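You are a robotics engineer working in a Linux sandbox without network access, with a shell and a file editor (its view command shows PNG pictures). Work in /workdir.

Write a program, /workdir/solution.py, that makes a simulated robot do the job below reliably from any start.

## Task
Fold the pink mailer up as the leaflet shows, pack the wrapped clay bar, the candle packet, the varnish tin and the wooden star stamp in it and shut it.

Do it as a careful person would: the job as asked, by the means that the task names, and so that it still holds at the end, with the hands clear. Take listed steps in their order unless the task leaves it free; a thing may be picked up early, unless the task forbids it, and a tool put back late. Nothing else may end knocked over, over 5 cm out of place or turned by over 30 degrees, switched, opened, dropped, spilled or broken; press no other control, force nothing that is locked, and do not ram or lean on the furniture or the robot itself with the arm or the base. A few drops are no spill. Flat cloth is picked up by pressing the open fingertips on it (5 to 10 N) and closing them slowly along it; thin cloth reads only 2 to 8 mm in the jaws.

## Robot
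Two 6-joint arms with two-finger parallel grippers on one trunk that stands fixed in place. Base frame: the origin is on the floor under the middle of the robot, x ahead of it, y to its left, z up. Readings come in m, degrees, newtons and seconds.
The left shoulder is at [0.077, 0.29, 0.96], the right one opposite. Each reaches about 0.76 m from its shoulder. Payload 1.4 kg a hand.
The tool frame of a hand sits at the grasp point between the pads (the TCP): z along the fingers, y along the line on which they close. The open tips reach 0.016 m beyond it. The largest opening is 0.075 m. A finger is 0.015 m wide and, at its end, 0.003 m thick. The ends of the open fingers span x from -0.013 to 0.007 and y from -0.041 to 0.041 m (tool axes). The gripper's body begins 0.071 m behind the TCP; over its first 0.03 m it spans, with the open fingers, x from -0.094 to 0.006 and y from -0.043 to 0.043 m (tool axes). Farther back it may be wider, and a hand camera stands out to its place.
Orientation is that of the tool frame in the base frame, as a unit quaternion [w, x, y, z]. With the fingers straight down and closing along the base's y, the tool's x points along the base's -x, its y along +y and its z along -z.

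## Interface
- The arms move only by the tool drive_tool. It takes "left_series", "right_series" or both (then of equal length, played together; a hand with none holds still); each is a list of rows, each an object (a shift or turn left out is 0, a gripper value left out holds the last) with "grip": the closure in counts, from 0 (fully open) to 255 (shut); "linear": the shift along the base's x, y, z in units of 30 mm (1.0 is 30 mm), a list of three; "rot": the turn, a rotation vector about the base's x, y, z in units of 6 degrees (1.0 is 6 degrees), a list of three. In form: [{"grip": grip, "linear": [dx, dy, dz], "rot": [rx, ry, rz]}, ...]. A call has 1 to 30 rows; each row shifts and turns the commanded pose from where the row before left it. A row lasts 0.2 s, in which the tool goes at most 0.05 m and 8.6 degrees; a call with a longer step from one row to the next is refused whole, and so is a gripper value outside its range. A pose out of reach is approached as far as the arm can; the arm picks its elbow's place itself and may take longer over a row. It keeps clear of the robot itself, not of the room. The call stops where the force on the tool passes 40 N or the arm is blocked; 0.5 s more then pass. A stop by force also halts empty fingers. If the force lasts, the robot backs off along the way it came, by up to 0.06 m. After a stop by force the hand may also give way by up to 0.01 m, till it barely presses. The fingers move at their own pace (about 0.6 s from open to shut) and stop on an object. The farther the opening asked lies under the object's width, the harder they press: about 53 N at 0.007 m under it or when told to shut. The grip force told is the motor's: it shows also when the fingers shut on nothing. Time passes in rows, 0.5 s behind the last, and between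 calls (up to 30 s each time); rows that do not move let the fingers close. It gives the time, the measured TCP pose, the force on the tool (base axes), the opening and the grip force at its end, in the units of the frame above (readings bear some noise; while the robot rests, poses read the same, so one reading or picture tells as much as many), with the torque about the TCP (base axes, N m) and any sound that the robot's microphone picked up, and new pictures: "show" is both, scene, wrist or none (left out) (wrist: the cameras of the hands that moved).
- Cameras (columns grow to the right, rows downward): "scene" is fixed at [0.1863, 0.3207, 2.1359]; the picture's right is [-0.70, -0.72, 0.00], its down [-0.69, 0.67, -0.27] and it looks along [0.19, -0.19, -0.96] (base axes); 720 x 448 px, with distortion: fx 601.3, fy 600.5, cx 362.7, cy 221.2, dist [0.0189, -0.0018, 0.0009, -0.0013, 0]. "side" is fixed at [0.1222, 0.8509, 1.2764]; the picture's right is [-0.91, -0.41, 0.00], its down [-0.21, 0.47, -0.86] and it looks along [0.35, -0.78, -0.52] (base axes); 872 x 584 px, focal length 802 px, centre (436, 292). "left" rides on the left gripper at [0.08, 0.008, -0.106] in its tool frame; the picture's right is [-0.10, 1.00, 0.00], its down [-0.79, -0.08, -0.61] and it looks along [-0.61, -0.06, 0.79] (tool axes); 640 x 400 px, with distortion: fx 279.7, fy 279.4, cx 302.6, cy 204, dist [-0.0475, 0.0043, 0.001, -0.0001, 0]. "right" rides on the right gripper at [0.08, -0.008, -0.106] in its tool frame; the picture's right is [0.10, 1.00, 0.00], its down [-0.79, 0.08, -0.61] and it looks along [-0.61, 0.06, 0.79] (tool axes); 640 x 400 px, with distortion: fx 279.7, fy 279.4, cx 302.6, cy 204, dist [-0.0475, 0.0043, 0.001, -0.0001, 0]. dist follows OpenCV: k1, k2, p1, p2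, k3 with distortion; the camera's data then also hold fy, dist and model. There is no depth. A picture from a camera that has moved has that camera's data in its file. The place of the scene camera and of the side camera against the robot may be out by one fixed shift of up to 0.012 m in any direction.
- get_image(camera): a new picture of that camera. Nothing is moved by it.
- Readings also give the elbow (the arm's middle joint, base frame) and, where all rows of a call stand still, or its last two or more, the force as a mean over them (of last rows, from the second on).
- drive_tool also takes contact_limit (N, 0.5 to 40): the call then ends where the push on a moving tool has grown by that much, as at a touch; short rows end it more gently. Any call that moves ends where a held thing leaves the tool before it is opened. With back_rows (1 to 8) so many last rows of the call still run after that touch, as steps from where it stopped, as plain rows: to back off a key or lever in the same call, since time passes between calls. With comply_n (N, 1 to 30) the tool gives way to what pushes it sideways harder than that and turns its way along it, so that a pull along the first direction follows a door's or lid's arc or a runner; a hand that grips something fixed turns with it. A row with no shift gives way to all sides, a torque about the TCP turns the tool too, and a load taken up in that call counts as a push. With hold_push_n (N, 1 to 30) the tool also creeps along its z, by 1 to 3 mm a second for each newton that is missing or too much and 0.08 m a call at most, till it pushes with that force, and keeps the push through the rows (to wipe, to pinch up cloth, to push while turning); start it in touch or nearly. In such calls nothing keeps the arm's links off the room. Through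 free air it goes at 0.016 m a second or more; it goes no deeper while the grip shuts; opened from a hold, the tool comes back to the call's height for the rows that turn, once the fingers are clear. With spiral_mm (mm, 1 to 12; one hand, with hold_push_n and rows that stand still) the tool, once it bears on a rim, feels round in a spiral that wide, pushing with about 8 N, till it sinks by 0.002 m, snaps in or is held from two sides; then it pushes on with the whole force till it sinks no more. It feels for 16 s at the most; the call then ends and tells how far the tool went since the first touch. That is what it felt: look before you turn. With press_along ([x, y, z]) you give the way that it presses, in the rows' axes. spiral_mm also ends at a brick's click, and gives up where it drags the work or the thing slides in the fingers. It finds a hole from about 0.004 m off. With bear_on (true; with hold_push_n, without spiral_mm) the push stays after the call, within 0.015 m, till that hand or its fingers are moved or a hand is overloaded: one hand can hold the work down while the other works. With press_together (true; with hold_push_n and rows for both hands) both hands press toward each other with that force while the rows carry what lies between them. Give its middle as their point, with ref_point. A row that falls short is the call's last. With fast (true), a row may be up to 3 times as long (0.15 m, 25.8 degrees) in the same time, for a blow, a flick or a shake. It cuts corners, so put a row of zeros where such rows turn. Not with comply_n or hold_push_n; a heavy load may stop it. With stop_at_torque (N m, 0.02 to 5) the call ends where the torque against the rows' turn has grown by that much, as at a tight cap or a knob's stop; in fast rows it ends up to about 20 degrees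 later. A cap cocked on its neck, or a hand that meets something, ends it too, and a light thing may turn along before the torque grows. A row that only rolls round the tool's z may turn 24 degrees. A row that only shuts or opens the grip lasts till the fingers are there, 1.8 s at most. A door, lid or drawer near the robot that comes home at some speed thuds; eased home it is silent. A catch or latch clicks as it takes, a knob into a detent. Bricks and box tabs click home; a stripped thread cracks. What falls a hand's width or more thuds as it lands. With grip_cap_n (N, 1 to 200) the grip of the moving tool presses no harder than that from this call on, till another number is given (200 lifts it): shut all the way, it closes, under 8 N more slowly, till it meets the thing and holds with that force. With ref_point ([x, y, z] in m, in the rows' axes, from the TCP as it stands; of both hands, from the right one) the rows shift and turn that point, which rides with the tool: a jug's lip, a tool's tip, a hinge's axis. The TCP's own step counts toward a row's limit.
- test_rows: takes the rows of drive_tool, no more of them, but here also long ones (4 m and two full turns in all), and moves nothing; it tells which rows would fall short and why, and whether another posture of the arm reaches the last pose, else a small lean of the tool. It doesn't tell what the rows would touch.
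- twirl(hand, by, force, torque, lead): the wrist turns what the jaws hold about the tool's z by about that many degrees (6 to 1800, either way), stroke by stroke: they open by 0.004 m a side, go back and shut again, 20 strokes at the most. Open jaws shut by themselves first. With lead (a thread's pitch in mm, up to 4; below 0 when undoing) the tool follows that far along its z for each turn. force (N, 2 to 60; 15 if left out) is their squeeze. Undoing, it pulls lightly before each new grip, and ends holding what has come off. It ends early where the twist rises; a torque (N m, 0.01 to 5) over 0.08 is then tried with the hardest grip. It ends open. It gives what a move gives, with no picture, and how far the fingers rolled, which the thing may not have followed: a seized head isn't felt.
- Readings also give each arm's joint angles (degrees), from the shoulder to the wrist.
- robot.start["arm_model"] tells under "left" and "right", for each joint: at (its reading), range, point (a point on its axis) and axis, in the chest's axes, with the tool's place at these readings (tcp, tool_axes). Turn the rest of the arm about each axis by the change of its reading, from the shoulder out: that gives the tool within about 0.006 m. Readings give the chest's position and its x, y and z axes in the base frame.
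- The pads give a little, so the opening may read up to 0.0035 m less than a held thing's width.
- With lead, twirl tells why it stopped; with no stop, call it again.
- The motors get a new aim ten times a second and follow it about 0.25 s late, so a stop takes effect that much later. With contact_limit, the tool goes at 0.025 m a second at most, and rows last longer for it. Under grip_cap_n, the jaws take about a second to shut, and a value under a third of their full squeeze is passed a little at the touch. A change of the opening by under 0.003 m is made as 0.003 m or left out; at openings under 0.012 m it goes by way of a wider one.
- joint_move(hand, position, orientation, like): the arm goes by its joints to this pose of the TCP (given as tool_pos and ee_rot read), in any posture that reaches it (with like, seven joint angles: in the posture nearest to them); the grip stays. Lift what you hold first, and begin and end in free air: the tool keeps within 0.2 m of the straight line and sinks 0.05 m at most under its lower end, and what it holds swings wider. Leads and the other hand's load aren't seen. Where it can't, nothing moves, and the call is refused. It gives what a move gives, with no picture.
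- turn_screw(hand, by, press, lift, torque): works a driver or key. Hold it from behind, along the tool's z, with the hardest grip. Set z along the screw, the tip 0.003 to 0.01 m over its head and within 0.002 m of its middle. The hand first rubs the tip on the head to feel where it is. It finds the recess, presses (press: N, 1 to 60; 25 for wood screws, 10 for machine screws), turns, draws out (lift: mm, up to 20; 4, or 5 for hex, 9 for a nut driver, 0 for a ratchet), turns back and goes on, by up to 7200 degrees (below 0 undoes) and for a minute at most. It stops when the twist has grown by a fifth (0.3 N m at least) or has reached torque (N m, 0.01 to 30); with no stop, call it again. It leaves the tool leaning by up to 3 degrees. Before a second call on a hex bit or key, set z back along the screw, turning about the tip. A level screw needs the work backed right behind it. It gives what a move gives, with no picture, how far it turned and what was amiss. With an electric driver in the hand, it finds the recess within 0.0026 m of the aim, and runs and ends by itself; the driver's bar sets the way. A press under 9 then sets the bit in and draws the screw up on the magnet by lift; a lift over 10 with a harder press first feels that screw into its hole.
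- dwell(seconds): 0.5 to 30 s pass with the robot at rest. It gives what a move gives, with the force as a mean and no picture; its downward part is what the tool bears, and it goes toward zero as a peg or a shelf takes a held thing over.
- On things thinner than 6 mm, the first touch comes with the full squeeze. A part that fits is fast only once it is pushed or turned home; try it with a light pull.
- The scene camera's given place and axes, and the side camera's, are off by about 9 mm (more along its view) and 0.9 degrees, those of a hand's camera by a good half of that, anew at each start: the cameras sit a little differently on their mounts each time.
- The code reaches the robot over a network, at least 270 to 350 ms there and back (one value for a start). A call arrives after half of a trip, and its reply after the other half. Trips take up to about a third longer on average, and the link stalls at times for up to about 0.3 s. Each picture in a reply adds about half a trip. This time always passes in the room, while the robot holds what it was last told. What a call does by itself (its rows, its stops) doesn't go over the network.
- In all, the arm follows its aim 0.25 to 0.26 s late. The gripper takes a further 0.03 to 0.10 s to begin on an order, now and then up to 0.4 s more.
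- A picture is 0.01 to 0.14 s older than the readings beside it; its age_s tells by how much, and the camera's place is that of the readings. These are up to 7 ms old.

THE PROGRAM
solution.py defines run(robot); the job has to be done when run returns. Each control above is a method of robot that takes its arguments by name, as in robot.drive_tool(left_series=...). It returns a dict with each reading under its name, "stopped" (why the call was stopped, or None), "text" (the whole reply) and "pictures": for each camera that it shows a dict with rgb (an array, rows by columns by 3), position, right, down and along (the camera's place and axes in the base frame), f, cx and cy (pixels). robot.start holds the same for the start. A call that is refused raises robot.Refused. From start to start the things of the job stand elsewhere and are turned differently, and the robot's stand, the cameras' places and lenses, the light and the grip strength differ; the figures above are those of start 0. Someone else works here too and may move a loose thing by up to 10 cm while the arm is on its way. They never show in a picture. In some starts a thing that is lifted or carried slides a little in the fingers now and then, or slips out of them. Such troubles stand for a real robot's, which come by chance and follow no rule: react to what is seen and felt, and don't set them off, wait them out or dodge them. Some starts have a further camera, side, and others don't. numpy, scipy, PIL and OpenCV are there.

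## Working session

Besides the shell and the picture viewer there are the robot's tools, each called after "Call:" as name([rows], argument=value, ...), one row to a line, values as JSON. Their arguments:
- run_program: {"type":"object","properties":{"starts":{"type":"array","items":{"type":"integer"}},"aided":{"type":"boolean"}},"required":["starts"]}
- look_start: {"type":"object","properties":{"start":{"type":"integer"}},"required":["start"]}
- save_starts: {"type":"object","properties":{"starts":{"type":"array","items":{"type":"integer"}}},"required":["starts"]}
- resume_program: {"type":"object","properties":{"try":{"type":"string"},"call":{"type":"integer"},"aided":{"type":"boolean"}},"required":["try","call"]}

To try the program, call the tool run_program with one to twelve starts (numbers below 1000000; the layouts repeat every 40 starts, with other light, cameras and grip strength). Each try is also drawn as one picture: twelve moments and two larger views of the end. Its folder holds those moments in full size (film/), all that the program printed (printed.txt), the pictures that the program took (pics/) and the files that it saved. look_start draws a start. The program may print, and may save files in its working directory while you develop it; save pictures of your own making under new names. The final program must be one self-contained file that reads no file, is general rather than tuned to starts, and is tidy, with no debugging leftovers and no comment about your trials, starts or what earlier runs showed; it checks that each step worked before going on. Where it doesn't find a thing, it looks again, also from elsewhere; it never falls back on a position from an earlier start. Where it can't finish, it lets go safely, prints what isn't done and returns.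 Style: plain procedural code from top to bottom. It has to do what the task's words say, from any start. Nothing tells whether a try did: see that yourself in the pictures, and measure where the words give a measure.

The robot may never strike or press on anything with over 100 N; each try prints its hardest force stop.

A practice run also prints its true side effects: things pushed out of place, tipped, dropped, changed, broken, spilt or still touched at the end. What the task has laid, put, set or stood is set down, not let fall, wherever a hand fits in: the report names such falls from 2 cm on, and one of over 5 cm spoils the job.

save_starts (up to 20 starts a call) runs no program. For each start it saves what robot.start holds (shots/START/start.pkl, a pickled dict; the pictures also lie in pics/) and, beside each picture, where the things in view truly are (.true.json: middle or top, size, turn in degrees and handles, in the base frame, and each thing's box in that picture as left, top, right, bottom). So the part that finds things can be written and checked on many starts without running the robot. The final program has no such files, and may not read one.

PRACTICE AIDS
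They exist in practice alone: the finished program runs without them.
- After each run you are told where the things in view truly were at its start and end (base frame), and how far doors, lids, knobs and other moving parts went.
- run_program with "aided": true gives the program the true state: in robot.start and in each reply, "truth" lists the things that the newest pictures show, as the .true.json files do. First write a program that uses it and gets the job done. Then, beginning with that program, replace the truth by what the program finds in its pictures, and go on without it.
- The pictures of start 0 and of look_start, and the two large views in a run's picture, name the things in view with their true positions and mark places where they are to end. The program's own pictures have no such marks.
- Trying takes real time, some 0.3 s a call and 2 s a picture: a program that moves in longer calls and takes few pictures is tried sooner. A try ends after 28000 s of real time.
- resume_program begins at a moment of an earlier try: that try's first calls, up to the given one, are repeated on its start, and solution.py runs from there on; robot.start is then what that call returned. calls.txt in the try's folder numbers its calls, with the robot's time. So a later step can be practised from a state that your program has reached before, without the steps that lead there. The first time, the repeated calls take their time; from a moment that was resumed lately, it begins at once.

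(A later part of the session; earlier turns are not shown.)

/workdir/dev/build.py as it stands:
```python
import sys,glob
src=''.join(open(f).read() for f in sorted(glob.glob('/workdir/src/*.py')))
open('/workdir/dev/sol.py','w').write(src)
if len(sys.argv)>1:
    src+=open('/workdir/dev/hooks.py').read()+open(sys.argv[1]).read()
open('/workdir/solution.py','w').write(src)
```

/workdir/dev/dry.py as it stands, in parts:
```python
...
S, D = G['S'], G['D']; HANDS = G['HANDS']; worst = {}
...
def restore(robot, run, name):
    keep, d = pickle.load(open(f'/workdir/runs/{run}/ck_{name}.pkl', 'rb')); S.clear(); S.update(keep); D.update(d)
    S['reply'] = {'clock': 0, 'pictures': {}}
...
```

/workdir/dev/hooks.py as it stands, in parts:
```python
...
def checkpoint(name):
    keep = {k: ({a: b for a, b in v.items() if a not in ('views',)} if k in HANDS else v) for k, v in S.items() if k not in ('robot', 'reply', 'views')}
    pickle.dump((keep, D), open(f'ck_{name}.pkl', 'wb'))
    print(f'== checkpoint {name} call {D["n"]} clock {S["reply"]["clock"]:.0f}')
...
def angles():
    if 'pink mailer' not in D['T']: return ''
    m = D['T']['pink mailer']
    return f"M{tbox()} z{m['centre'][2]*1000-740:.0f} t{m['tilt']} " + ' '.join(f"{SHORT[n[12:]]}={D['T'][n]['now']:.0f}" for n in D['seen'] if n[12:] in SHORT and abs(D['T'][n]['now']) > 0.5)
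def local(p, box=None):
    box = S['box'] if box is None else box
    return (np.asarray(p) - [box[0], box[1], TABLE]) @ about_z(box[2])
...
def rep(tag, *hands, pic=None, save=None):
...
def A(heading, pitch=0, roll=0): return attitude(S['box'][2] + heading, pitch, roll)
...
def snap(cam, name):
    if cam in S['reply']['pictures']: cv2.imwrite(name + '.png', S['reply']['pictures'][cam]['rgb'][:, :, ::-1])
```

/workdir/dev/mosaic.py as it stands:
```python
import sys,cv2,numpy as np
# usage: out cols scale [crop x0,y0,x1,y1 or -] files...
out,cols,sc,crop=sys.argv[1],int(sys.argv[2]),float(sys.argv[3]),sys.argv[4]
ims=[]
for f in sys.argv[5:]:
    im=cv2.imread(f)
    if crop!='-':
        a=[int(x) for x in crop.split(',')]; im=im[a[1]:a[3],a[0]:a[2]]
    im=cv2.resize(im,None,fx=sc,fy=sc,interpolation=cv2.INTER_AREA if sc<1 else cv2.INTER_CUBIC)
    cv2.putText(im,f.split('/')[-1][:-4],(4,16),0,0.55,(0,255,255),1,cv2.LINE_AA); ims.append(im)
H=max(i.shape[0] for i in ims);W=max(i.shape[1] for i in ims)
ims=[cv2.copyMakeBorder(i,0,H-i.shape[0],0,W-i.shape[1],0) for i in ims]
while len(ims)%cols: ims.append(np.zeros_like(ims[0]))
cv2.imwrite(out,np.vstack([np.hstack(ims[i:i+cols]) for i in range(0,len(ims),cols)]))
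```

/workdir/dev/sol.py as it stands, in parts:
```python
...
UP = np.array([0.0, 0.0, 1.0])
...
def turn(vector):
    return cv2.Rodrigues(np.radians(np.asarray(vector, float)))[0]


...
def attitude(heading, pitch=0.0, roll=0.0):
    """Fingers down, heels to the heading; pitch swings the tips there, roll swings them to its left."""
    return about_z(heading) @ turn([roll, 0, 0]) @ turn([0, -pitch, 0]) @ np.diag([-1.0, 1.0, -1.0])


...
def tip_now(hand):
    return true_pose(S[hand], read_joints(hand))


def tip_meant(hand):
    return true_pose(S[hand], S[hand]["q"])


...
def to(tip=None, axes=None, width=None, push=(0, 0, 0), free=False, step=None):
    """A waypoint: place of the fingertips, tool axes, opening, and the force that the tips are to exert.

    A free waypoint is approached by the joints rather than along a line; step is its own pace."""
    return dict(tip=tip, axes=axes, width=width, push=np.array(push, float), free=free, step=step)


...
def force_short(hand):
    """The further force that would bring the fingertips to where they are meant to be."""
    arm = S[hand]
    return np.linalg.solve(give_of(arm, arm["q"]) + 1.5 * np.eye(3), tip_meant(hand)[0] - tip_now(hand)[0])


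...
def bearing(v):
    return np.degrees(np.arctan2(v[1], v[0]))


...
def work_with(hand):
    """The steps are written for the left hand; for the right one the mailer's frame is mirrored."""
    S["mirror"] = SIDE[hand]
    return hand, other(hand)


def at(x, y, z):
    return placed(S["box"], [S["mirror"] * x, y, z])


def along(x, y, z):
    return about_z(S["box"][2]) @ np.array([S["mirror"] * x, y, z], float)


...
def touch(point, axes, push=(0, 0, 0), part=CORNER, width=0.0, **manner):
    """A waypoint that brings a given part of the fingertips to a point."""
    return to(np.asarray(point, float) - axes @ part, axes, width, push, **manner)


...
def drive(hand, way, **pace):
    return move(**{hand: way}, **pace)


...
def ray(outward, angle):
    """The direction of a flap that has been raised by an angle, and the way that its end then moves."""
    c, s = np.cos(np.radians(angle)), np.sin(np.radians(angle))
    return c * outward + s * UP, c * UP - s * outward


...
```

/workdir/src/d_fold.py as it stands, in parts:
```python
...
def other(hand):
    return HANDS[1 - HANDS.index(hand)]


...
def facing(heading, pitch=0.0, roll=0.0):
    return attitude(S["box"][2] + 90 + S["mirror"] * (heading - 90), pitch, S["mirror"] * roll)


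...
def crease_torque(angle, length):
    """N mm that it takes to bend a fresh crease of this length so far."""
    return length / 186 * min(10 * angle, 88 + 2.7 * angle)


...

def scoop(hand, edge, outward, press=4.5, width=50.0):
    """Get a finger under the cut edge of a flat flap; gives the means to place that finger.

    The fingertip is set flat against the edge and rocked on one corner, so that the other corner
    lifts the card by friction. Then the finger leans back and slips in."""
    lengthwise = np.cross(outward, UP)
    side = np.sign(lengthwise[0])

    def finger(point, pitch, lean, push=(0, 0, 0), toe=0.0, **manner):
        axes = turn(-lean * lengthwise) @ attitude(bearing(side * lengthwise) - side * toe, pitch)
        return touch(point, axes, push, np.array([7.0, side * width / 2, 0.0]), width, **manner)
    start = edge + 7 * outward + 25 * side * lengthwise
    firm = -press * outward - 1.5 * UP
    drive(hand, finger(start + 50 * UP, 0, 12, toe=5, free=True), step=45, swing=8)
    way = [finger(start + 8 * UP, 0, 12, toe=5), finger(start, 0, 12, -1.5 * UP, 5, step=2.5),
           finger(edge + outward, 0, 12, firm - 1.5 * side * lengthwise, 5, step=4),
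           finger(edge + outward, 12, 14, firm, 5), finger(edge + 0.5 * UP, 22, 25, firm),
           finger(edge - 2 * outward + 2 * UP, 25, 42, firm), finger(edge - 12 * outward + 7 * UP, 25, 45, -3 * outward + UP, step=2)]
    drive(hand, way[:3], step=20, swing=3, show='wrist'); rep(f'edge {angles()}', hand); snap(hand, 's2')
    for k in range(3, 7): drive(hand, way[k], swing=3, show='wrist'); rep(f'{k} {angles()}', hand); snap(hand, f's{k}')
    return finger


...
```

```bash
cd /workdir && cat runs/036*/out.txt | cut -c1-200
```

```text
[59] down [ -0.6 285.6  -2. ] [-14.5 287.   -0.7] |l [ -7.3 289.3  -1.5] e[-0.6  0.  -1.6] F[-1  0 -3] R[-1  0  4] w0 | 
[60] edge [ -0.4 276.6  -1.5] [-14.3 278.   -0.1] |l [ -7.1 280.2  -1. ] e[-0.3 -0.  -1.1] F[-1 -5 -2] R[-2  6  2] w0 | 
[61] seat [  0.3 276.3  -2.4] [-13.5 277.7  -0.9] |l [ -6.3 280.   -1.8] e[ 0.4 -0.2 -1.9] F[ -1  -5 -10] R[-3  6  7] w0 | 
[62]  0 [ -0.4 276.1  -1.7] [-14.2 277.5  -0.2] |l [ -7.  279.8  -1.1] e[-0.3 -0.4 -2.2] F[-1 -5 -2] R[1 4 0] w0 | 
[63]   0 [  0.2 275.5  19.5] [-13.6 276.8  21. ] t0 TK=1 LID=3 B=3 |l [ -6.4 279.1  20.3] e[ 0.3  0.1 -5.1] F[ 1 -5  6] R[-1  3 -2] w0 | 
[64]   1 [ -7.1 258.2  24.6] [-20.8 259.7  22.1] t0 TK=1 |l [-13.6 261.9  23.3] e[ -7.  -17.2   0.2] F[ 2 -2 -4] R[ 2 -1 -1] w0 | 
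[65]   2 [ -6.  255.7  25.3] [-17.9 257.2  18.1] t0 TK=1 |l [-11.5 259.4  21.6] e[ -5.8 -19.6   0.8] F[ 3 -2 -4] R[ 2 -1 -2] w0 | 
[66]   3 [  0.6 251.3  29. ] [-11.3 249.7  21.8] t0 TK=1 |l [ -5.5 253.5  25. ] e[  0.9 -23.8   4.4] F[-1  1  4] R[ 2 -1  0] w0 | 
[67]   4 [ -7.2 257.6  25.7] [-19.3 253.5  19.9] t0 TK=1 |l [-13.5 258.2  21.4] e[ -7.2 -17.7   1.3] F[0 0 4] R[1 0 0] w0 | 
[68]   5 [ -6.2 267.9  21.6] [-18.2 262.4  17.2] t0 TK=1 |l [-12.4 267.2  17.3] e[-6.2 -7.3 -2.7] F[0 1 4] R[-1  0  0] w0 | 
[69]   6 [ -0.3 264.3  35.3] [-12.2 259.   30.1] t0 TK=1 |l [ -6.3 263.8  30.5] e[-0.2 -1.   2.8] F[ 1 -1 -1] R[ 1  0 -2] w0 | 
[70]  | M[481. -65.  -1.] z1 t0 TK=1
[73] down [  1.8 287.4  -1.8] [-12.2 288.8  -1.9] |l [ -4.9 291.1  -2. ] e[ 1.9  1.9 -1.3] F[-1  0 -7] R[0 0 2] w0 | 
[74] edge [  1.1 276.5  -1.9] [-12.9 277.9  -2. ] |l [ -5.6 280.2  -2.1] e[ 1.2 -0.1 -1.4] F[-1 -4 -3] R[-3  4  0] w0 | 
[75] seat [  0.7 276.5  -1.9] [-13.2 277.9  -2. ] |l [ -6.  280.2  -2.1] e[ 0.8 -0.1 -1.4] F[-1 -4 -8] R[-2  5  6] w0 | 
[76]  0 [  1.  276.4  -1.9] [-12.9 277.8  -2. ] |l [ -5.6 280.1  -2.1] e[ 1.2 -0.2 -2.4] F[ 0 -4  0] R[-2  4 -1] w0 | 
[77]   0 [  1.8 275.1  21.7] [-12.1 276.6  21.7] t0 TK=1 LID=4 B=3 |l [ -4.9 278.8  21.8] e[ 1.9 -0.2 -2.8] F[ 0 -5  6] R[ 1  3 -1] w0 | 
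[78]   1 [  0.4 274.9  25.6] [-13.2 276.3  22.8] t0 TK=1 LID=4 B=4 |l [ -6.1 278.6  24.3] e[ 0.5 -0.5  1.1] F[ 1 -5 -2] R[2 3 0] w0 | 
[79]   2 [ -4.7 258.2  24. ] [-16.7 259.8  16.9] t0 TK=1 |l [-10.3 262.   20.4] e[ -4.5 -17.1  -0.4] F[ 3 -1 -2] R[ 2  0 -2] w0 | 
[80]   3 [ -0.1 252.5  27.8] [-12.  250.9  20.5] t0 TK=1 |l [ -6.2 254.7  23.7] e[  0.2 -22.7   3.2] F[-1  1  4] R[ 2 -1  0] w0 | 
[81]   4 [ -6.8 256.2  25. ] [-19.  252.2  19.2] t0 TK=1 |l [-13.1 256.9  20.7] e[ -6.8 -19.    0.7] F[-1  1  6] R[0 1 0] w0 | 
[82]   5 [ -6.  267.8  22. ] [-18.1 262.3  17.5] t0 TK=1 |l [-12.2 267.2  17.6] e[-6.  -7.4 -2.3] F[0 1 4] R[-3  1  0] w0 | 
[83]   6 [ -0.5 263.6  35.2] [-12.4 258.4  30. ] t0 TK=1 |l [ -6.4 263.1  30.4] e[-0.4 -1.7  2.8] F[ 1 -1  0] R[ 1  1 -1] w0 | 
[84]  | M[481. -65.  -1.] z1 t0 TK=1
[87] down [  0.2 286.8  -1.9] [-13.8 286.7  -1.9] |l [ -6.8 289.8  -2. ] e[ 0.3  1.2 -1.3] F[-1  0 -6] R[-1  0  3] w0 | 
[88] edge [  0.  276.9  -2. ] [-14.  276.9  -2. ] |l [ -7.  279.9  -2.2] e[ 0.1  0.4 -1.5] F[ 0 -4 -2] R[-1  3  2] w0 | 
[89] seat [ -0.  276.6  -2.3] [-14.  276.5  -2.2] |l [ -7.  279.5  -2.4] e[ 0.1  0.  -1.7] F[ 0 -4 -9] R[-3  4  7] w0 | 
[90]  0 [  1.1 276.4  -1.2] [-12.9 276.3  -1.2] |l [ -5.9 279.4  -1.4] e[ 1.2 -0.2 -1.7] F[ 0 -4 -1] R[0 3 1] w0 | 
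[91]   0 [  1.2 275.3  21.7] [-12.8 275.3  21.7] t0 TK=1 LID=4 B=3 |l [ -5.7 278.3  21.8] e[ 1.4  0.  -2.8] F[ 0 -5  4] R[ 0  3 -1] w0 | 
[92]   1 [ -0.4 275.3  25.2] [-14.1 275.3  22.5] t0 TK=1 LID=4 B=3 |l [ -7.2 278.3  23.9] e[-0.3 -0.   0.8] F[ 1 -5 -3] R[2 4 0] w0 | 
[93]   2 [ -1.3 275.   25. ] [-13.3 275.2  17.7] t0 TK=1 LID=3 B=2 |l [ -7.3 278.1  21.4] e[-1.3 -0.4  0.6] F[ 0 -4  3] R[ 2  3 -2] w0 | 
[94]   3 [ -1.1 276.5  24.3] [-13.  274.9  17.1] t0 TK=1 LID=3 B=2 |l [ -7.4 278.7  20.5] e[-1.   1.4 -0. ] F[ 1 -4 -1] R[ 1  4 -1] w0 | 
[95]   4 [ -1.  279.5  20.8] [-12.9 275.4  14.6] t0 TK=1 LID=3 B=2 |l [ -7.3 280.2  16.6] e[-1.   4.3 -3.5] F[-2 -3  7] R[0 4 0] w0 | 
[96]   5 [ -1.1 281.1  17.7] [-12.9 275.3  12.8] t0 TK=1 LID=3 B=2 |l [ -7.2 280.4  13.2] e[-1.   5.8 -6.7] F[-1 -2  5] R[-3  3  1] w0 | 
[97]   6 [ -0.6 280.2  25.1] [-12.4 274.7  19.9] t0 TK=1 LID=3 B=3 |l [ -6.6 279.6  20.5] e[-0.6 14.8 -7.2] F[ 3 -5  0] R[ 1  4 -2] w0 | 
[98]  | M[481. -66.  -1.] z1 t0 TK=1 LID=3 B=3
== checkpoint under call 98 clock 200
```

```bash
cd /workdir && export OMP_NUM_THREADS=1 && cat > dev/e3.py <<'E'
def run(robot):
    restore(robot,'027_start13','hold'); D['tolerant']=True
    hand, holder = work_with('left')
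    hinge, outward, length = at(-45,56.5,1.5), along(0,1,0), 221
    lengthwise = np.cross(outward, UP); side = np.sign(lengthwise[0]); w=50
    for n,(p0,p1,lean0,toe0,px) in enumerate(((0,32,10,12,-7),(-4,32,16,22,-7),(6,-17,10,-10,7),(6,-17,16,-22,7))):
        press=4; part=np.array([px, side*w/2, 0.0])
        def T(point,pitch,lean,toe,push=(0,0,0),**k):
            axes = turn(-lean * lengthwise) @ attitude(bearing(side * lengthwise) - side*toe, pitch)
            return touch(point, axes, push, part, w, **k)
        def zz(): 
            t,a=tip_now(hand); return f'{local(t+a@part)} {local(t+a@(part*[-1,1,1]))}'
        edge = hinge + (length -1) * outward -2 * UP
        start = edge + 9*outward; a=(p0,lean0,toe0)
        drive(hand, T(start + 30 * UP, *a, free=True), step=45, swing=8)
        drive(hand, [T(start + 8 * UP, *a), T(start, *a, -1 * UP, step=2),T(edge, *a, -press * outward - 1*UP, step=1.5),T(edge, *a, -press * outward - 7*UP)], step=30); rep(f'seat {zz()}',hand)
        drive(hand,T(edge + 1.0*UP, *a, -press*outward, step=0.7))
        radial, onward = ray(outward, 6); top=hinge+(length-1)*radial; s=np.sign(toe0)
        for k,(pt,b,f) in enumerate(((top,(p0,lean0-3,toe0),press),(top,((p0+p1)/2,lean0-3,toe0),press),(top,(p1,lean0-3,toe0),press),(top,(p1,22,0),press),(top,(p1,45,0),2),(top-10*outward+8*UP,(p1,45,0),0.5))):
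            drive(hand,T(pt,*b,-f*radial+0.3*UP),step=5,swing=4,show='wrist'); rep(f'  {k} {zz()}'+angles()[20:], hand); snap(hand,f's{n}{k}')
            if k<4 and (tip_now(hand)[0] - tip_meant(hand)[0]) @ radial < -12: break
        else:
            if (tip_now(hand)[0] - tip_meant(hand)[0]) @ radial < 6 and D['T']['pink mailer back wall']['now']>2: checkpoint(f'under{n}')
        drive(hand, T(top+25*outward+10*UP,*b), step=15)
E
python3 dev/build.py dev/e3.py; python3 dev/dry.py
```

```text
FAIL GiveUp('a pose that the job needs is out of reach') ['run:880', 'drive:693', 'move:238', '<genexpr>:238', 'leg_length:224', 'plan_leg:219']
rows 141
```

```bash
cd /workdir && export OMP_NUM_THREADS=1 && sed -i 's/(6,-17,10,-10,7),(6,-17,16,-22,7)/(2,32,18,12,-7),(-6,20,12,10,-7)/' dev/e3.py && python3 dev/build.py dev/e3.py; python3 dev/dry.py
```

```text
rows 218
```

Call:
resume_program(try="027_start13", call=57, aided=true)

```text
start 13: the program ran to its end; ended at 198 s after 35 calls; force stops 0; side effects: kit box is still touched; picture: runs/037_start13/film.png
truly, at the start (base frame, m): pink mailer middle [0.466, -0.103, 0.741], turned -84.0 degrees; wrapped clay bar middle [0.591, 0.197, 0.749], turned 14.0 degrees; pink mailer inside top [0.47, -0.103, 0.743], turned -84.0 degrees; candle packet middle [0.428, 0.214, 0.749], turned 76.0 degrees; varnish tin middle [0.506, -0.365, 0.749], turned 58.0 degrees; wooden star stamp middle [0.551, -0.446, 0.749], turned -12.0 degrees; pink mailer right front ear middle [0.393, -0.226, 0.741], turned to -0.0 degrees (shut 90.0, open 0.0); pink mailer front wall middle [0.381, -0.112, 0.741], turned to 0.0 degrees (shut 90.0, open 0.0); pink mailer right outer wall middle [0.478, -0.225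, 0.741], turned to -0.0 degrees (shut 90.0, open 0.0); pink mailer right wall top middle [0.482, -0.258, 0.741], turned to 0.0 degrees (shut 90.0, open 0.0); pink mailer right inner wall middle [0.485, -0.29, 0.741], turned to 0.0 degrees (shut 90.0, open 0.0); pink mailer left front ear middle [0.37, 0.003, 0.741], turned to -0.0 degrees (shut 90.0, open 0.0); pink mailer right back ear middle [0.562, -0.209, 0.741], turned to 0.0 degrees (shut 90.0, open 0.0); pink mailer left wall top middle [0.45, 0.052, 0.741], turned to 0.0 degrees (shut 90.0, open 0.0); pink mailer left outer wall middle [0.454, 0.019, 0.741], turned to -0.0 degrees (shut 90.0, open 0.0); pink mailer left inner wall middle [0.447, 0.084, 0.741], turned to 0.0 degrees (shut 90.0, open 0.0)
truly, at the end (base frame, m): pink mailer middle [0.481, -0.066, 0.741], turned -1.0 degrees; wrapped clay bar middle [0.586, 0.223, 0.749], turned -13.0 degrees; pink mailer inside top [0.481, -0.062, 0.743], turned -1.0 degrees; candle packet middle [0.401, 0.224, 0.749], turned 60.0 degrees; varnish tin middle [0.506, -0.365, 0.749], turned 58.0 degrees; wooden star stamp middle [0.551, -0.446, 0.749], turned -12.0 degrees; pink mailer front wall middle [0.479, -0.151, 0.742], turned to 0.0 degrees (shut 90.0, open 0.0); pink mailer tuck flap middle [0.484, 0.185, 0.742], turned to 1.0 degrees (shut 90.0, open 0.0); pink mailer right front ear middle [0.594, -0.152, 0.742], turned to 0.0 degrees (shut 90.0, open 0.0); pink mailer right outer wall middle [0.604, -0.067, 0.742], turned to 0.0 degrees (shut 90.0, open 0.0); pink mailer back wall middle [0.482, 0.021, 0.742], turned to 0.0 degrees (shut 90.0, open 0.0); pink mailer right wall top middle [0.636, -0.068, 0.742], turned to -0.1 degrees (shut 90.0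, open 0.0); pink mailer left lid wing middle [0.379, 0.107, 0.742], turned to 0.5 degrees (shut 90.0, open 0.0); pink mailer lid middle [0.483, 0.105, 0.742], turned to -0.1 degrees (shut 90.0, open 0.0); pink mailer right back ear middle [0.597, 0.017, 0.742], turned to 0.1 degrees (shut 90.0, open 0.0); pink mailer left front ear middle [0.364, -0.149, 0.742], turned to 0.2 degrees (shut 90.0, open 0.0)
truly, parts that move: pink mailer right front ear turns from 90 (shut) to 0 (open) degrees: -0 at the start, -0 to -0 on the way, 0 at the end; pink mailer front wall turns from 90 (shut) to 0 (open) degrees: 0 at the start, 0 to 0 on the way, 0 at the end; pink mailer right outer wall turns from 90 (shut) to 0 (open) degrees: -0 at the start, -0 to -0 on the way, 0 at the end; pink mailer right wall top turns from 90 (shut) to 0 (open) degrees: 0 at the start, -0.1 to 0 on the way, -0.1 at the end; pink mailer right inner wall turns from 90 (shut) to 0 (open) degrees: 0 at the start, 0 to 0.1 on the way, 0.1 at the end; pink mailer left front ear turns from 90 (shut) to 0 (open) degrees: -0 at the start, -0 to 0.2 on the way, 0.2 at the end; pink mailer right back ear turns from 90 (shut) to 0 (open) degrees: 0 at the start, 0 to 0.2 on the way, 0.1 at the end; pink mailer left wall top turns from 90 (shut) to 0 (open) degrees: 0 at the start, 0 to 0 on the way, 0 at the end
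```

```bash
cd /workdir && cat runs/037*/out.txt | cut -c1-200
```

```text
[59] seat [-45.4 276.8  -1. ] [-59.2 279.5  -1.4] |l [-57.2 254.    3.4] e[ 0.   0.1 -0.1] F[  0  -6 -11] R[-3  4  9] w50 | 
[61]   0 [-45.  275.7  23.6] [-58.8 278.4  23.2] t0 LID=4 B=4 |l [-56.8 252.8  26.7] e[ 0.3  0.3 -0.6] F[-1 -5 -2] R[ 0  3 -1] w50 | 
[62]   1 [-46.4 275.3  27. ] [-59.6 277.5  22.9] t0 TK=1 LID=4 B=4 |l [-58.1 252.2  28.2] e[-1.2 -0.   2.9] F[ 1 -5 -7] R[ 2  3 -1] w50 | 
[63]   2 [-46.3 275.2  25.9] [-58.  276.7  18.4] t0 TK=1 LID=4 B=4 |l [-57.4 251.7  25.4] e[-1.2 -0.1  1.8] F[  4  -6 -10] R[ 2  4 -1] w50 | 
[64]   3 [-46.8 276.6  22.4] [-58.8 274.1  15.6] t0 TK=1 LID=4 B=3 |l [-53.  252.   27.9] e[-2.   1.3 -2.4] F[-1 -3  6] R[0 4 1] w50 | 
[65]   4 [-48.7 276.8  19.4] [-60.7 271.6  14.2] t0 TK=1 LID=3 B=3 |l [-54.4 256.1  34.1] e[-3.4  1.2 -5.4] F[-1  0  5] R[1 2 1] w50 | 
[66]   5 [-46.2 270.1  31.8] [-58.1 264.8  26.6] t0 TK=1 LID=5 B=6 |l [-51.8 249.7  46.8] e[-0.8  4.7 -0.7] F[ 2 -3 -3] R[ 1  2 -1] w50 | 
== checkpoint under0 call 66 clock 145
[69] seat [-44.3 277.   -0.7] [-57.3 282.2  -1.1] |l [-59.9 257.2   5.5] e[ 1.   0.3 -0.1] F[  0  -5 -10] R[-2  3  8] w50 | 
[71]   0 [-44.6 275.2  24. ] [-57.6 280.4  23.7] t0 TK=1 LID=4 B=4 |l [-60.2 255.2  29.3] e[ 0.8 -0.2 -0.3] F[-1 -5 -2] R[-1  2 -1] w50 | 
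[72]   1 [-45.4 274.8  26.6] [-58.  279.1  22.3] t0 TK=1 LID=4 B=4 |l [-61.1 254.4  29.5] e[-0.3 -0.5  2. ] F[ 1 -3  5] R[3 3 0] w50 | 
[73]   2 [-45.6 275.1  26.1] [-56.6 277.9  18. ] t0 TK=1 LID=4 B=4 |l [-60.5 253.9  27.1] e[-0.5 -0.2  1.5] F[-2 -2  9] R[2 3 0] w50 | 
[74]   3 [-45.6 275.8  23.1] [-57.5 273.4  16.2] t0 TK=1 LID=4 B=3 |l [-52.1 251.3  28.7] e[-1.   0.6 -1.6] F[ 0 -4  1] R[-1  4  1] w50 | 
[75]   4 [-48.1 276.5  19.9] [-60.  271.4  14.6] t0 TK=1 LID=3 B=4 |l [-53.8 255.8  34.5] e[-2.8  0.8 -5. ] F[-1  0  6] R[1 2 1] w50 | 
[76]   5 [-45.8 271.2  31.2] [-57.6 265.9  25.9] t0 TK=1 LID=5 B=6 |l [-51.6 250.7  46. ] e[-0.5  5.7 -1.5] F[ 2 -4 -2] R[ 1  2 -2] w50 | 
== checkpoint under1 call 76 clock 166
[79] seat [-45.7 285.9  -0.2] [-59.4 288.4  -1.4] |l [-57.4 263.6   6. ] e[-0.2  9.1 -0.3] F[  0  -6 -11] R[-2  5 11] w50 | 
[81]   0 [-44.3 257.4  26.8] [-58.  260.1  25.3] t0 TK=1 |l [-56.5 235.6  33.9] e[  0.7 -17.4   3.7] F[-1 -1 -1] R[0 0 0] w50 | 
[84] seat [-43.9 276.3  -1.5] [-57.7 278.9  -0.6] |l [-55.  253.5   4.1] e[ 1.3 -0.3 -1. ] F[ 0 -4 -8] R[-2  4  7] w50 | 
[86]   0 [-43.9 274.9  22.9] [-57.6 277.4  24. ] t0 TK=1 LID=4 B=4 |l [-55.  251.8  27.6] e[ 1.3 -0.5 -1.3] F[-1 -5 -1] R[ 0  3 -1] w50 | 
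[87]   1 [-45.1 274.6  26.2] [-58.8 276.7  24.2] t0 TK=1 LID=4 B=4 |l [-56.2 251.4  29.3] e[ 0.1 -0.7  2. ] F[ 0 -5 -5] R[ 3  4 -1] w50 | 
[88]   2 [-44.8 274.5  26.8] [-57.8 276.   21.8] t0 TK=1 LID=4 B=4 |l [-55.7 251.   28.5] e[ 0.3 -0.8  2.8] F[ 2 -6 -8] R[2 3 0] w50 | 
[89]   3 [-45.  275.1  23.2] [-58.2 273.5  18.8] t0 TK=1 LID=4 B=3 |l [-51.9 251.   30. ] e[-0.2 -0.2 -1.6] F[ 0 -2  6] R[1 5 2] w50 | 
[90]   4 [-46.8 275.8  20.9] [-60.  272.5  17.6] t0 TK=1 LID=3 B=4 |l [-53.3 256.1  36.5] e[-1.6  0.2 -3.9] F[0 0 5] R[-1  2  0] w50 | 
[91]   5 [-45.8 270.4  30.9] [-58.9 267.   27.5] t0 TK=1 LID=5 B=6 |l [-52.2 250.9  46.7] e[-0.5  5.  -1.7] F[ 2 -3 -2] R[ 1  2 -1] w50 | 
== checkpoint under3 call 91 clock 196
```

```bash
cd /workdir && export OMP_NUM_THREADS=1
cat > dev/e3.py <<'E'
def run(robot):
    restore(robot,'033_start13','hold'); D['tolerant']=True
    holder, hand = work_with('left')
    hinge, outward, length = at(-55,-56.5,1.5), along(0,-1,0), 58.7
    lengthwise = np.cross(outward, UP); side = np.sign(lengthwise[0]); w=50
    for n,(p0,p1,lean0,toe0,press,up) in enumerate(((0,25,10,16,6,5.5),(-4,25,10,16,5,4),(-4,28,12,20,7,6))):
        part=np.array([-7, side*w/2, 0.0])
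        def T(point,pitch,lean,toe,push=(0,0,0),**k):
            axes = turn(-lean * lengthwise) @ attitude(bearing(side * lengthwise) - side*toe, pitch)
            return touch(point, axes, push, part, w, **k)
        def zz(): 
            t,a=tip_now(hand); return f'{local(t+a@part)} {local(t+a@(part*[-1,1,1]))}'
        edge = hinge + (length -1.5) * outward -2 * UP
        start = edge + 9*outward; a=(p0,lean0,toe0)
        drive(hand, T(start + 30 * UP, *a, free=True), step=45, swing=8)
        drive(hand, [T(start + 8 * UP, *a), T(start, *a, -1 * UP, step=2),T(edge, *a, -4 * outward - 1*UP, step=1.5),T(edge, *a, -press * outward - 7*UP)], step=30); rep(f'seat {zz()}',hand)
        drive(hand,T(edge + 1.0*UP, *a, -press*outward, step=0.7))
        radial, onward = ray(outward, up); top=hinge+(length-1.5)*radial-1.5*UP; s=np.sign(toe0)
        for k,(pt,b,f,l) in enumerate(((top-2*UP,(p0+8,lean0,toe0),press,0.5),(top,(17,lean0,toe0),press,.9),(top,(p1,lean0,toe0),press,.9),(top+UP,(p1,25,0),press,1),(top+UP,(p1,45,0),3,1),(top-8*outward+8*UP,(p1,45,0),2,2))):
            drive(hand,T(pt,*b,-f*radial+l*UP),step=5,swing=4,show='wrist'); rep(f'  {k} {zz()}'+angles()[20:], hand); snap(hand,f's{n}{k}')
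            if k<4 and (tip_now(hand)[0] - tip_meant(hand)[0]) @ radial < -12: break
        else:
            if D['T']['pink mailer front wall']['now']>6: checkpoint(f'under{n}')
        drive(hand, T(top+25*outward+10*UP,*b), step=15)
E
python3 dev/build.py dev/e3.py; python3 dev/dry.py
```

```text
rows 153
```

Call:
resume_program(try="033_start13", call=57, aided=true)

```text
start 13: the program ran to its end; ended at 168 s after 22 calls; force stops 0; side effects: kit box is still touched; picture: runs/038_start13/film.png
truly, at the start (base frame, m): pink mailer middle [0.466, -0.103, 0.741], turned -84.0 degrees; wrapped clay bar middle [0.591, 0.197, 0.749], turned 14.0 degrees; pink mailer inside top [0.47, -0.103, 0.743], turned -84.0 degrees; candle packet middle [0.428, 0.214, 0.749], turned 76.0 degrees; varnish tin middle [0.506, -0.365, 0.749], turned 58.0 degrees; wooden star stamp middle [0.551, -0.446, 0.749], turned -12.0 degrees; pink mailer right front ear middle [0.393, -0.226, 0.741], turned to -0.0 degrees (shut 90.0, open 0.0); pink mailer front wall middle [0.381, -0.112, 0.741], turned to 0.0 degrees (shut 90.0, open 0.0); pink mailer right outer wall middle [0.478, -0.225, 0.741], turned to -0.0 degrees (shut 90.0, open 0.0); pink mailer right wall top middle [0.482, -0.258, 0.741], turned to 0.0 degrees (shut 90.0, open 0.0); pink mailer right inner wall middle [0.485, -0.29, 0.741], turned to 0.0 degrees (shut 90.0, open 0.0); pink mailer left front ear middle [0.37, 0.003, 0.741], turned to -0.0 degrees (shut 90.0, open 0.0); pink mailer right back ear middle [0.562, -0.209, 0.741], turned to 0.0 degrees (shut 90.0, open 0.0); pink mailer left wall top middle [0.45, 0.052, 0.741], turned to 0.0 degrees (shut 90.0, open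 0.0); pink mailer left outer wall middle [0.454, 0.019, 0.741], turned to -0.0 degrees (shut 90.0, open 0.0); pink mailer left inner wall middle [0.447, 0.084, 0.741], turned to 0.0 degrees (shut 90.0, open 0.0)
truly, at the end (base frame, m): pink mailer middle [0.481, -0.065, 0.741], turned -1.0 degrees; wrapped clay bar middle [0.586, 0.223, 0.749], turned -13.0 degrees; pink mailer inside top [0.481, -0.061, 0.743], turned -1.0 degrees; candle packet middle [0.407, 0.221, 0.749], turned 54.0 degrees; varnish tin middle [0.506, -0.365, 0.749], turned 58.0 degrees; wooden star stamp middle [0.551, -0.446, 0.749], turned -12.0 degrees; pink mailer back wall middle [0.483, 0.021, 0.741], turned to 0.0 degrees (shut 90.0, open 0.0); pink mailer left front ear middle [0.365, -0.147, 0.742], turned to 0.2 degrees (shut 90.0, open 0.0); pink mailer front wall middle [0.479, -0.151, 0.741], turned to 0.0 degrees (shut 90.0, open 0.0); pink mailer left outer wall middle [0.358, -0.062, 0.742], turned to 0.0 degrees (shut 90.0, open 0.0); pink mailer right outer wall middle [0.604, -0.068, 0.742], turned to 0.0 degrees (shut 90.0, open 0.0); pink mailer left back ear middle [0.368, 0.022, 0.742], turned to 0.2 degrees (shut 90.0, open 0.0); pink mailer right back ear middle [0.598, 0.017, 0.742], turned to 0.2 degrees (shut 90.0, open 0.0); pink mailer lid middle [0.485, 0.106, 0.741], turned to -0.0 degrees (shut 90.0, open 0.0); pink mailer left wall top middle [0.325, -0.061, 0.742], turned to -0.0 degrees (shut 90.0, open 0.0); pink mailer right wall top middle [0.637, -0.068, 0.742], turned to -0.1 degrees (shut 90.0, open 0.0)
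truly, parts that move: pink mailer right front ear turns from 90 (shut) to 0 (open) degrees: -0 at the start, -0 to -0 on the way, 0 at the end; pink mailer front wall turns from 90 (shut) to 0 (open) degrees: 0 at the start, 0 to 4.2 on the way, 0 at the end; pink mailer right outer wall turns from 90 (shut) to 0 (open) degrees: -0 at the start, -0 to -0 on the way, 0 at the end; pink mailer right wall top turns from 90 (shut) to 0 (open) degrees: 0 at the start, -0.1 to 0 on the way, -0.1 at the end; pink mailer right inner wall turns from 90 (shut) to 0 (open) degrees: 0 at the start, 0 to 0.1 on the way, 0.1 at the end; pink mailer left front ear turns from 90 (shut) to 0 (open) degrees: -0 at the start, -0 to 0.2 on the way, 0.2 at the end; pink mailer right back ear turns from 90 (shut) to 0 (open) degrees: 0 at the start, 0 to 0.2 on the way, 0.2 at the end; pink mailer left wall top turns from 90 (shut) to 0 (open) degrees: 0 at the start, 0 to 0 on the way, -0 at the end
```

```bash
cd /workdir && cat runs/038*/out.txt | cut -c1-200
```

```text
[59] seat [ -58.4 -110.6   -0.4] [ -71.9 -114.3   -0.9] |r [-71.8 -88.8   4. ] e[-3.1  3.2  0.7] F[  0   7 -10] R[-3 -7  7] w50 | 
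[61]   0 [ -57.9 -110.4    4.1] [ -71.3 -113.7    1.7] t0 F=2 |r [-71.2 -88.4   7.6] e[-2.5  3.1  1.3] F[ 1  7 -6] R[ 1 -5  0] w51 | 
[62]   1 [ -57.9 -110.2    6.8] [ -70.9 -113.     2.3] t0 F=1 |r [-71.1 -88.    9.4] e[-2.7  3.3  2.1] F[ 3  8 -8] R[ 1 -4 -1] w51 | 
[63]   2 [-52.3 -87.7  13. ] [-64.3 -90.    6.2] t0  |r [-66.2 -65.9  15.7] e[ 1.9 25.1  9.3] F[ 2  2 -1] R[ 2  0 -1] w50 | 
[66] seat [ -56.5 -110.4   -0.5] [ -70.  -114.3   -0.1] |r [-69.8 -88.7   4.5] e[-1.1  3.3  0.7] F[ -1   6 -10] R[-2 -4  7] w50 | 
[68]   0 [ -56.1 -110.6    3.4] [ -69.6 -114.1    1.9] t0 F=1 |r [-69.5 -88.8   7.3] e[-0.8  3.   2. ] F[ 1  6 -6] R[ 1 -4  0] w50 | 
[69]   1 [ -57.  -111.     6.2] [ -70.  -113.8    1.7] t0 F=3 |r [-70.2 -88.8   8.7] e[-1.8  2.6  2.9] F[ 3  7 -8] R[ 1 -3  0] w50 | 
[70]   2 [-51.6 -94.4  11.6] [-63.7 -96.8   4.9] t0  |r [-65.3 -72.5  13.9] e[ 2.8 18.7  9. ] F[ 3  4 -4] R[ 2  0 -1] w50 | 
[73] seat [ -55.7 -109.8   -0.3] [ -68.9 -114.5   -0.3] |r [-70.5 -89.2   5.3] e[-0.3  4.   0.9] F[  0   8 -11] R[-2 -8  8] w51 | 
[75]   0 [ -55.5 -109.7    4.2] [ -68.7 -114.2    2.2] t0 F=2 |r [-70.7 -89.1   8.6] e[-0.5  3.6  0.8] F[ 1  7 -1] R[ 4 -6 -1] w51 | 
[76]   1 [ -56.2 -110.3    6.8] [ -68.8 -113.9    2. ] t0 F=4 |r [-71.1 -89.3   9.7] e[-1.1  3.   1.4] F[1 7 0] R[ 2 -5 -1] w51 | 
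[77]   2 [ -51.8 -103.4   13. ] [ -63.4 -106.1    5.6] t0  |r [-66.5 -82.1  15.1] e[3.  9.7 8. ] F[ 3  7 -4] R[ 2  0 -1] w50 | 
[78]   3 [-55.9 -81.7  17.4] [-68.4 -79.5  11.6] t0  |r [-64.4 -59.2  27.2] e[-3.1 30.2 12.7] F[-1 -1  4] R[0 0 2] w50 | 
```

```bash
cd /workdir && export OMP_NUM_THREADS=1
python3 - <<'E'
import re
s=open('/workdir/src/d_fold.py').read()
i=s.index('def scoop('); 
s=s[:i]+'''def astray(hand):
    return tip_now(hand)[0] - tip_meant(hand)[0]


def scoop(hand, edge, outward, width=50.0):
    """Get a finger under the cut edge of a long flat flap; gives the means to place that finger, or None.

    One corner of the pad lifts the edge by friction. The finger then rocks about that corner till its
    other corner hangs below the card, leans back and slips in."""
    lengthwise = np.cross(outward, UP)
    side = np.sign(lengthwise[0])

    def finger(point, pitch, lean, push=(0, 0, 0), skew=0.0, **manner):
        axes = turn(-lean * lengthwise) @ attitude(bearing(side * lengthwise) - side * skew, pitch)
        return touch(point, axes, push, np.array([-7.0, side * width / 2, 0.0]), width, **manner)
    start, press = edge + 8 * outward, -4 * outward
    drive(hand, finger(start + 40 * UP, -2, 10, skew=16, free=True), step=45, swing=8)
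    drive(hand, [finger(start + 8 * UP, -2, 10, skew=16), finger(start, -2, 10, -UP, 16, step=2),
                 finger(edge - outward, -2, 10, press - UP, 16, step=1.5), finger(edge - outward, -2, 10, press - 7 * UP, 16)])
    edge = edge + (np.clip(astray(hand) @ outward, -5, 5) - 1) * outward
    rep('seat', hand)
    top = edge + 24 * UP - 1.5 * outward
    drive(hand, [finger(edge + UP, -2, 10, press, 16, step=0.7), finger(top, -2, 7, press, 16, step=5),
                 finger(top, 32, 7, press, 16), finger(top + UP, 32, 22, press)], swing=4)
    rep('top', hand)
    if astray(hand) @ outward < -10:
        drive(hand, finger(top + 25 * outward + 20 * UP, 32, 22))
        return None
    drive(hand, [finger(top + 2 * UP, 32, 45, press / 2), finger(top - 12 * outward + 12 * UP, 32, 50, press / 4, step=5)], swing=5)
    return finger


def wall_push(hinge, outward, angle, axes, force, reach=46.0):
    """A waypoint for the shut fingertips on the back of a wall that stands at an angle."""
    radial, onward = ray(outward, angle)
    return touch(hinge + reach * radial - 5 * onward, axes, force * onward)


def raise_back_wall(hand):
    hinge, outward = at(0, 56.5, 1.5), along(0, 1, 0)
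    finger = scoop(hand, at(-30, 277.4, -0.5), outward)
    rep('under', hand, pic='side')
    drive(hand, [finger(at(-30, 56.5, 1.5) + 200 * ray(outward, a)[0], 32, 52, 0.7 * ray(outward, a)[1]) for a in (15, 25, 35)], step=20)
    rep('lifted', hand, pic='side', save='b0')
    drive(hand, [finger(at(-30, 56.5, 1.5) + r * ray(outward, a)[0], 32, 52) for r, a in ((204, 25), (208, 16), (245, 14))], step=20)
    rep('set', hand, pic='side')
    checkpoint('set')

    def axes(angle):
        return facing(0, 22, -np.interp(angle, [0, 35, 60, 90, 132], [58, 70, 62, 45, 35]))
    drive(hand, [touch(at(0, 300, 45), axes(0)), touch(at(0, 290, 7), axes(0), step=10),
                 touch(at(0, 230, 7), axes(0), -0.3 * outward), touch(at(0, 125, 10), axes(0), -1.5 * outward)], step=20)
    rep('plough', hand, pic='side', save='b1')
    more = np.zeros(3)
    for angle in (35, 55, 75, 95, 115, 132, 138):
        point = wall_push(hinge, outward, angle, axes(angle), crease_torque(angle, 186) / 47)
        point["push"] += more
        drive(hand, point, step=6, rest=1)
        more += 0.6 * force_short(hand)
        rep(f'{angle} {more}', hand, other(hand), pic='side', save=f'b{angle}')
    drive(hand, [wall_push(hinge, outward, a, axes(a), max(0, a - 85) / 5.5) for a in range(126, 62, -12)], step=10)
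    drive(hand, touch(at(0, 130, 70), axes(60)))
'''
open('/workdir/src/d_fold.py','w').write(s)
E
cat > dev/e3.py <<'E'
def run(robot):
    restore(robot,'027_start13','hold'); D['tolerant']=True
    hand, holder = work_with('left')
    drive(holder,to(push=-18*UP))
    raise_back_wall(hand)
    rep('',pic='side scene',save='E'); checkpoint('back')
E
python3 dev/build.py dev/e3.py; python3 dev/dry.py
```

```text
rows 119
  table left (9.4, 'run:887>raise_back_wall:801')
```

Call:
resume_program(try="027_start13", call=57, aided=true)

```text
start 13: the program ran to its end; ended at 173 s after 30 calls; force stops 0; side effects: kit box is still touched; picture: runs/039_start13/film.png
truly, at the start (base frame, m): pink mailer middle [0.466, -0.103, 0.741], turned -84.0 degrees; wrapped clay bar middle [0.591, 0.197, 0.749], turned 14.0 degrees; pink mailer inside top [0.47, -0.103, 0.743], turned -84.0 degrees; candle packet middle [0.428, 0.214, 0.749], turned 76.0 degrees; varnish tin middle [0.506, -0.365, 0.749], turned 58.0 degrees; wooden star stamp middle [0.551, -0.446, 0.749], turned -12.0 degrees; pink mailer right front ear middle [0.393, -0.226, 0.741], turned to -0.0 degrees (shut 90.0, open 0.0); pink mailer front wall middle [0.381, -0.112, 0.741], turned to 0.0 degrees (shut 90.0, open 0.0); pink mailer right outer wall middle [0.478, -0.225, 0.741], turned to -0.0 degrees (shut 90.0, open 0.0); pink mailer right wall top middle [0.482, -0.258, 0.741], turned to 0.0 degrees (shut 90.0, open 0.0); pink mailer right inner wall middle [0.485, -0.29, 0.741], turned to 0.0 degrees (shut 90.0, open 0.0); pink mailer left front ear middle [0.37, 0.003, 0.741], turned to -0.0 degrees (shut 90.0, open 0.0); pink mailer right back ear middle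 [0.562, -0.209, 0.741], turned to 0.0 degrees (shut 90.0, open 0.0); pink mailer left wall top middle [0.45, 0.052, 0.741], turned to 0.0 degrees (shut 90.0, open 0.0); pink mailer left outer wall middle [0.454, 0.019, 0.741], turned to -0.0 degrees (shut 90.0, open 0.0); pink mailer left inner wall middle [0.447, 0.084, 0.741], turned to 0.0 degrees (shut 90.0, open 0.0)
truly, at the end (base frame, m): pink mailer middle [0.49, -0.096, 0.741], turned -4.0 degrees; wrapped clay bar middle [0.586, 0.223, 0.749], turned -13.0 degrees; pink mailer inside top [0.49, -0.092, 0.743], turned -4.0 degrees; candle packet middle [0.407, 0.221, 0.749], turned 54.0 degrees; varnish tin middle [0.506, -0.365, 0.749], turned 58.0 degrees; wooden star stamp middle [0.551, -0.446, 0.749], turned -12.0 degrees; pink mailer front wall middle [0.485, -0.182, 0.742], turned to 0.5 degrees (shut 90.0, open 0.0); pink mailer lid middle [0.497, 0.02, 0.836], turned to 22.6 degrees (shut 90.0, open 0.0); pink mailer tuck flap middle [0.5, 0.053, 0.909], turned to -13.4 degrees (shut 90.0, open 0.0); pink mailer right front ear middle [0.599, -0.188, 0.742], turned to 0.3 degrees (shut 90.0, open 0.0); pink mailer right outer wall middle [0.613, -0.104, 0.742], turned to 0.4 degrees (shut 90.0, open 0.0); pink mailer left lid wing middle [0.394, 0.027, 0.837], turned to 0.1 degrees (shut 90.0, open 0.0); pink mailer back wall middle [0.495, -0.02, 0.763], turned to 46.8 degrees (shut 90.0, open 0.0); pink mailer right lid wing middle [0.601, 0.013, 0.837], turned to 0.1 degrees (shut 90.0, open 0.0); pink mailer right wall top middle [0.646, -0.106, 0.742], turned to -0.1 degrees (shut 90.0, open 0.0); pink mailer right back ear middle [0.609, -0.028, 0.762], turned to 0.2 degrees (shut 90.0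, open 0.0)
truly, parts that move: pink mailer right front ear turns from 90 (shut) to 0 (open) degrees: -0 at the start, -0 to 0.4 on the way, 0.3 at the end; pink mailer front wall turns from 90 (shut) to 0 (open) degrees: 0 at the start, 0 to 0.5 on the way, 0.5 at the end; pink mailer right outer wall turns from 90 (shut) to 0 (open) degrees: -0 at the start, -0 to 0.5 on the way, 0.4 at the end; pink mailer right wall top turns from 90 (shut) to 0 (open) degrees: 0 at the start, -0.1 to 0 on the way, -0.1 at the end; pink mailer right inner wall turns from 90 (shut) to 0 (open) degrees: 0 at the start, 0 to 0.1 on the way, 0.1 at the end; pink mailer left front ear turns from 90 (shut) to 0 (open) degrees: -0 at the start, -0 to 0.2 on the way, 0.2 at the end; pink mailer right back ear turns from 90 (shut) to 0 (open) degrees: 0 at the start, 0 to 0.2 on the way, 0.2 at the end; pink mailer left wall top turns from 90 (shut) to 0 (open) degrees: 0 at the start, 0 to 0 on the way, 0 at the end
```

```bash
cd /workdir && cat runs/039*/out.txt | cut -c1-250; cd runs/039*; python3 ../../dev/mosaic.py ../../tmp/m.png 4 0.62 150,60,750,520 b0_side.png b1_side.png b35_side.png b55_side.png b95_side.png b138_side.png E_side.png
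```

```text
[60] seat |l [-45.4 254.9   3.4] e[-1.6  0.2 -0.1] F[ -1  -6 -11] R[-3  4  8] w50 | 
[61] top |l [-39.7 251.7  26.7] e[-3.6  1.1 -3.6] F[-2 -3  7] R[1 4 1] w50 | 
[63] under |l [-39.  251.4  43.3] e[-2.9  7.1 -8.9] F[ 0 -2  4] R[1 3 1] w50 | M[481. -65.  -1.] z1 t0 TK=1 LID=5 B=6
[65] lifted |l [-32.5 205.7 135.4] e[3.5 3.7 1.8] F[ 0 -2  0] R[ 0  1 -3] w50 | M[481. -65.  -1.] z1 t0 TK=3 LID=12 B=26
[67] set |l [-31.1 277.4  78.1] e[ 4.9  1.5 -0.1] F[-2  1  1] R[-2 -1  1] w50 | M[481. -65.  -1.] z1 t0 TK=1 B=7
== checkpoint set call 67 clock 147
[69] plough |l [ 27.2 167.   35. ] e[21.8 40.1 23.9] F[ 10 -23 -14] R[-5 19 12] w0 | M[490. -97.  -4.] z1 t0 TK=9 LID=34
[71] 35 [ 0.2 -0.6 -2. ] |l [11.2 99.2 47.1] e[ 5.8  0.  22.7] F[ 1 -5  0] R[1 3 2] w0 |r [ 36.4 -53.5  -2.9] e[  0.9 -27.5  -7. ] F[  2   9 -25] R[ 0 -8 23] w0 | M[490. -97.  -4.] z1 t0 LID=52 B=16 TK=-13
[73] 55 [ 0.2 -1.  -2.8] |l [ 8.9 90.  45.3] e[3.4 1.  8. ] F[ 1 -7 -3] R[ 1  4 -1] w0 |r [ 36.1 -53.6  -3. ] e[  0.6 -27.5  -7. ] F[  2   9 -25] R[-1 -8 23] w0 | M[490. -97.  -3.] z1 t0 LID=45 B=23 TK=-13
[75] 75 [ 0.1 -0.5 -3.2] |l [ 7.2 68.9 54.1] e[ 1.7 -6.1  8.2] F[ 0 -7 -4] R[0 5 0] w0 |r [ 36.1 -53.5  -3. ] e[  0.5 -27.5  -7.1] F[  2   9 -25] R[-1 -8 23] w0 | M[490. -97.  -3.] z1 t0 LID=34 B=48 TK=-13
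[77] 95 [ 0.4  0.3 -3.5] |l [ 3.3 49.3 56.1] e[-2.2 -9.8  6.8] F[ 0 -7 -6] R[-1  5  2] w0 |r [ 36.4 -53.5  -2.9] e[  0.9 -27.4  -7. ] F[  2   9 -25] R[ 0 -7 23] w0 | M[490. -97.  -3.] z1 t0 B=68 LID=27 TK=-13
[79] 115 [ 0.6  2.1 -3.8] |l [ 2.2 21.8 58.6] e[ -3.2 -21.3  11.6] F[ 0 -4 -9] R[-3  3  7] w0 |r [ 36.4 -53.4  -2.9] e[  0.9 -27.3  -7. ] F[  2   9 -25] R[ 1 -8 22] w0 | M[490. -97.  -3.] z1 t0 B=98 LID=27
[81] 132 [ 1.   2.9 -0.6] |l [-19.5  37.3   1.6] e[-24.9   6.5 -39.2] F[ 0 -3 -8] R[-1  3  5] w0 |r [ 36.3 -53.3  -2.3] e[  0.8 -27.2  -6.3] F[  2   9 -25] R[ 0 -8 22] w0 | M[490. -97.  -3.] z1 t0 B=70 LID=26 LO=1
[83] 138 [1.5 3.2 2. ] |l [-19.3  36.9   1.7] e[-24.8   9.9 -36. ] F[ 2 -4 -6] R[-5  3  4] w0 |r [ 36.4 -53.   -2.2] e[  0.9 -27.   -6.3] F[  2   9 -24] R[ 0 -7 22] w0 | M[490. -97.  -3.] z1 t0 B=70 LID=26 LO=1
[87]  | M[490. -96.  -4.] z1 t0 LID=23 TK=-13 B=47
== checkpoint back call 87 clock 172
```

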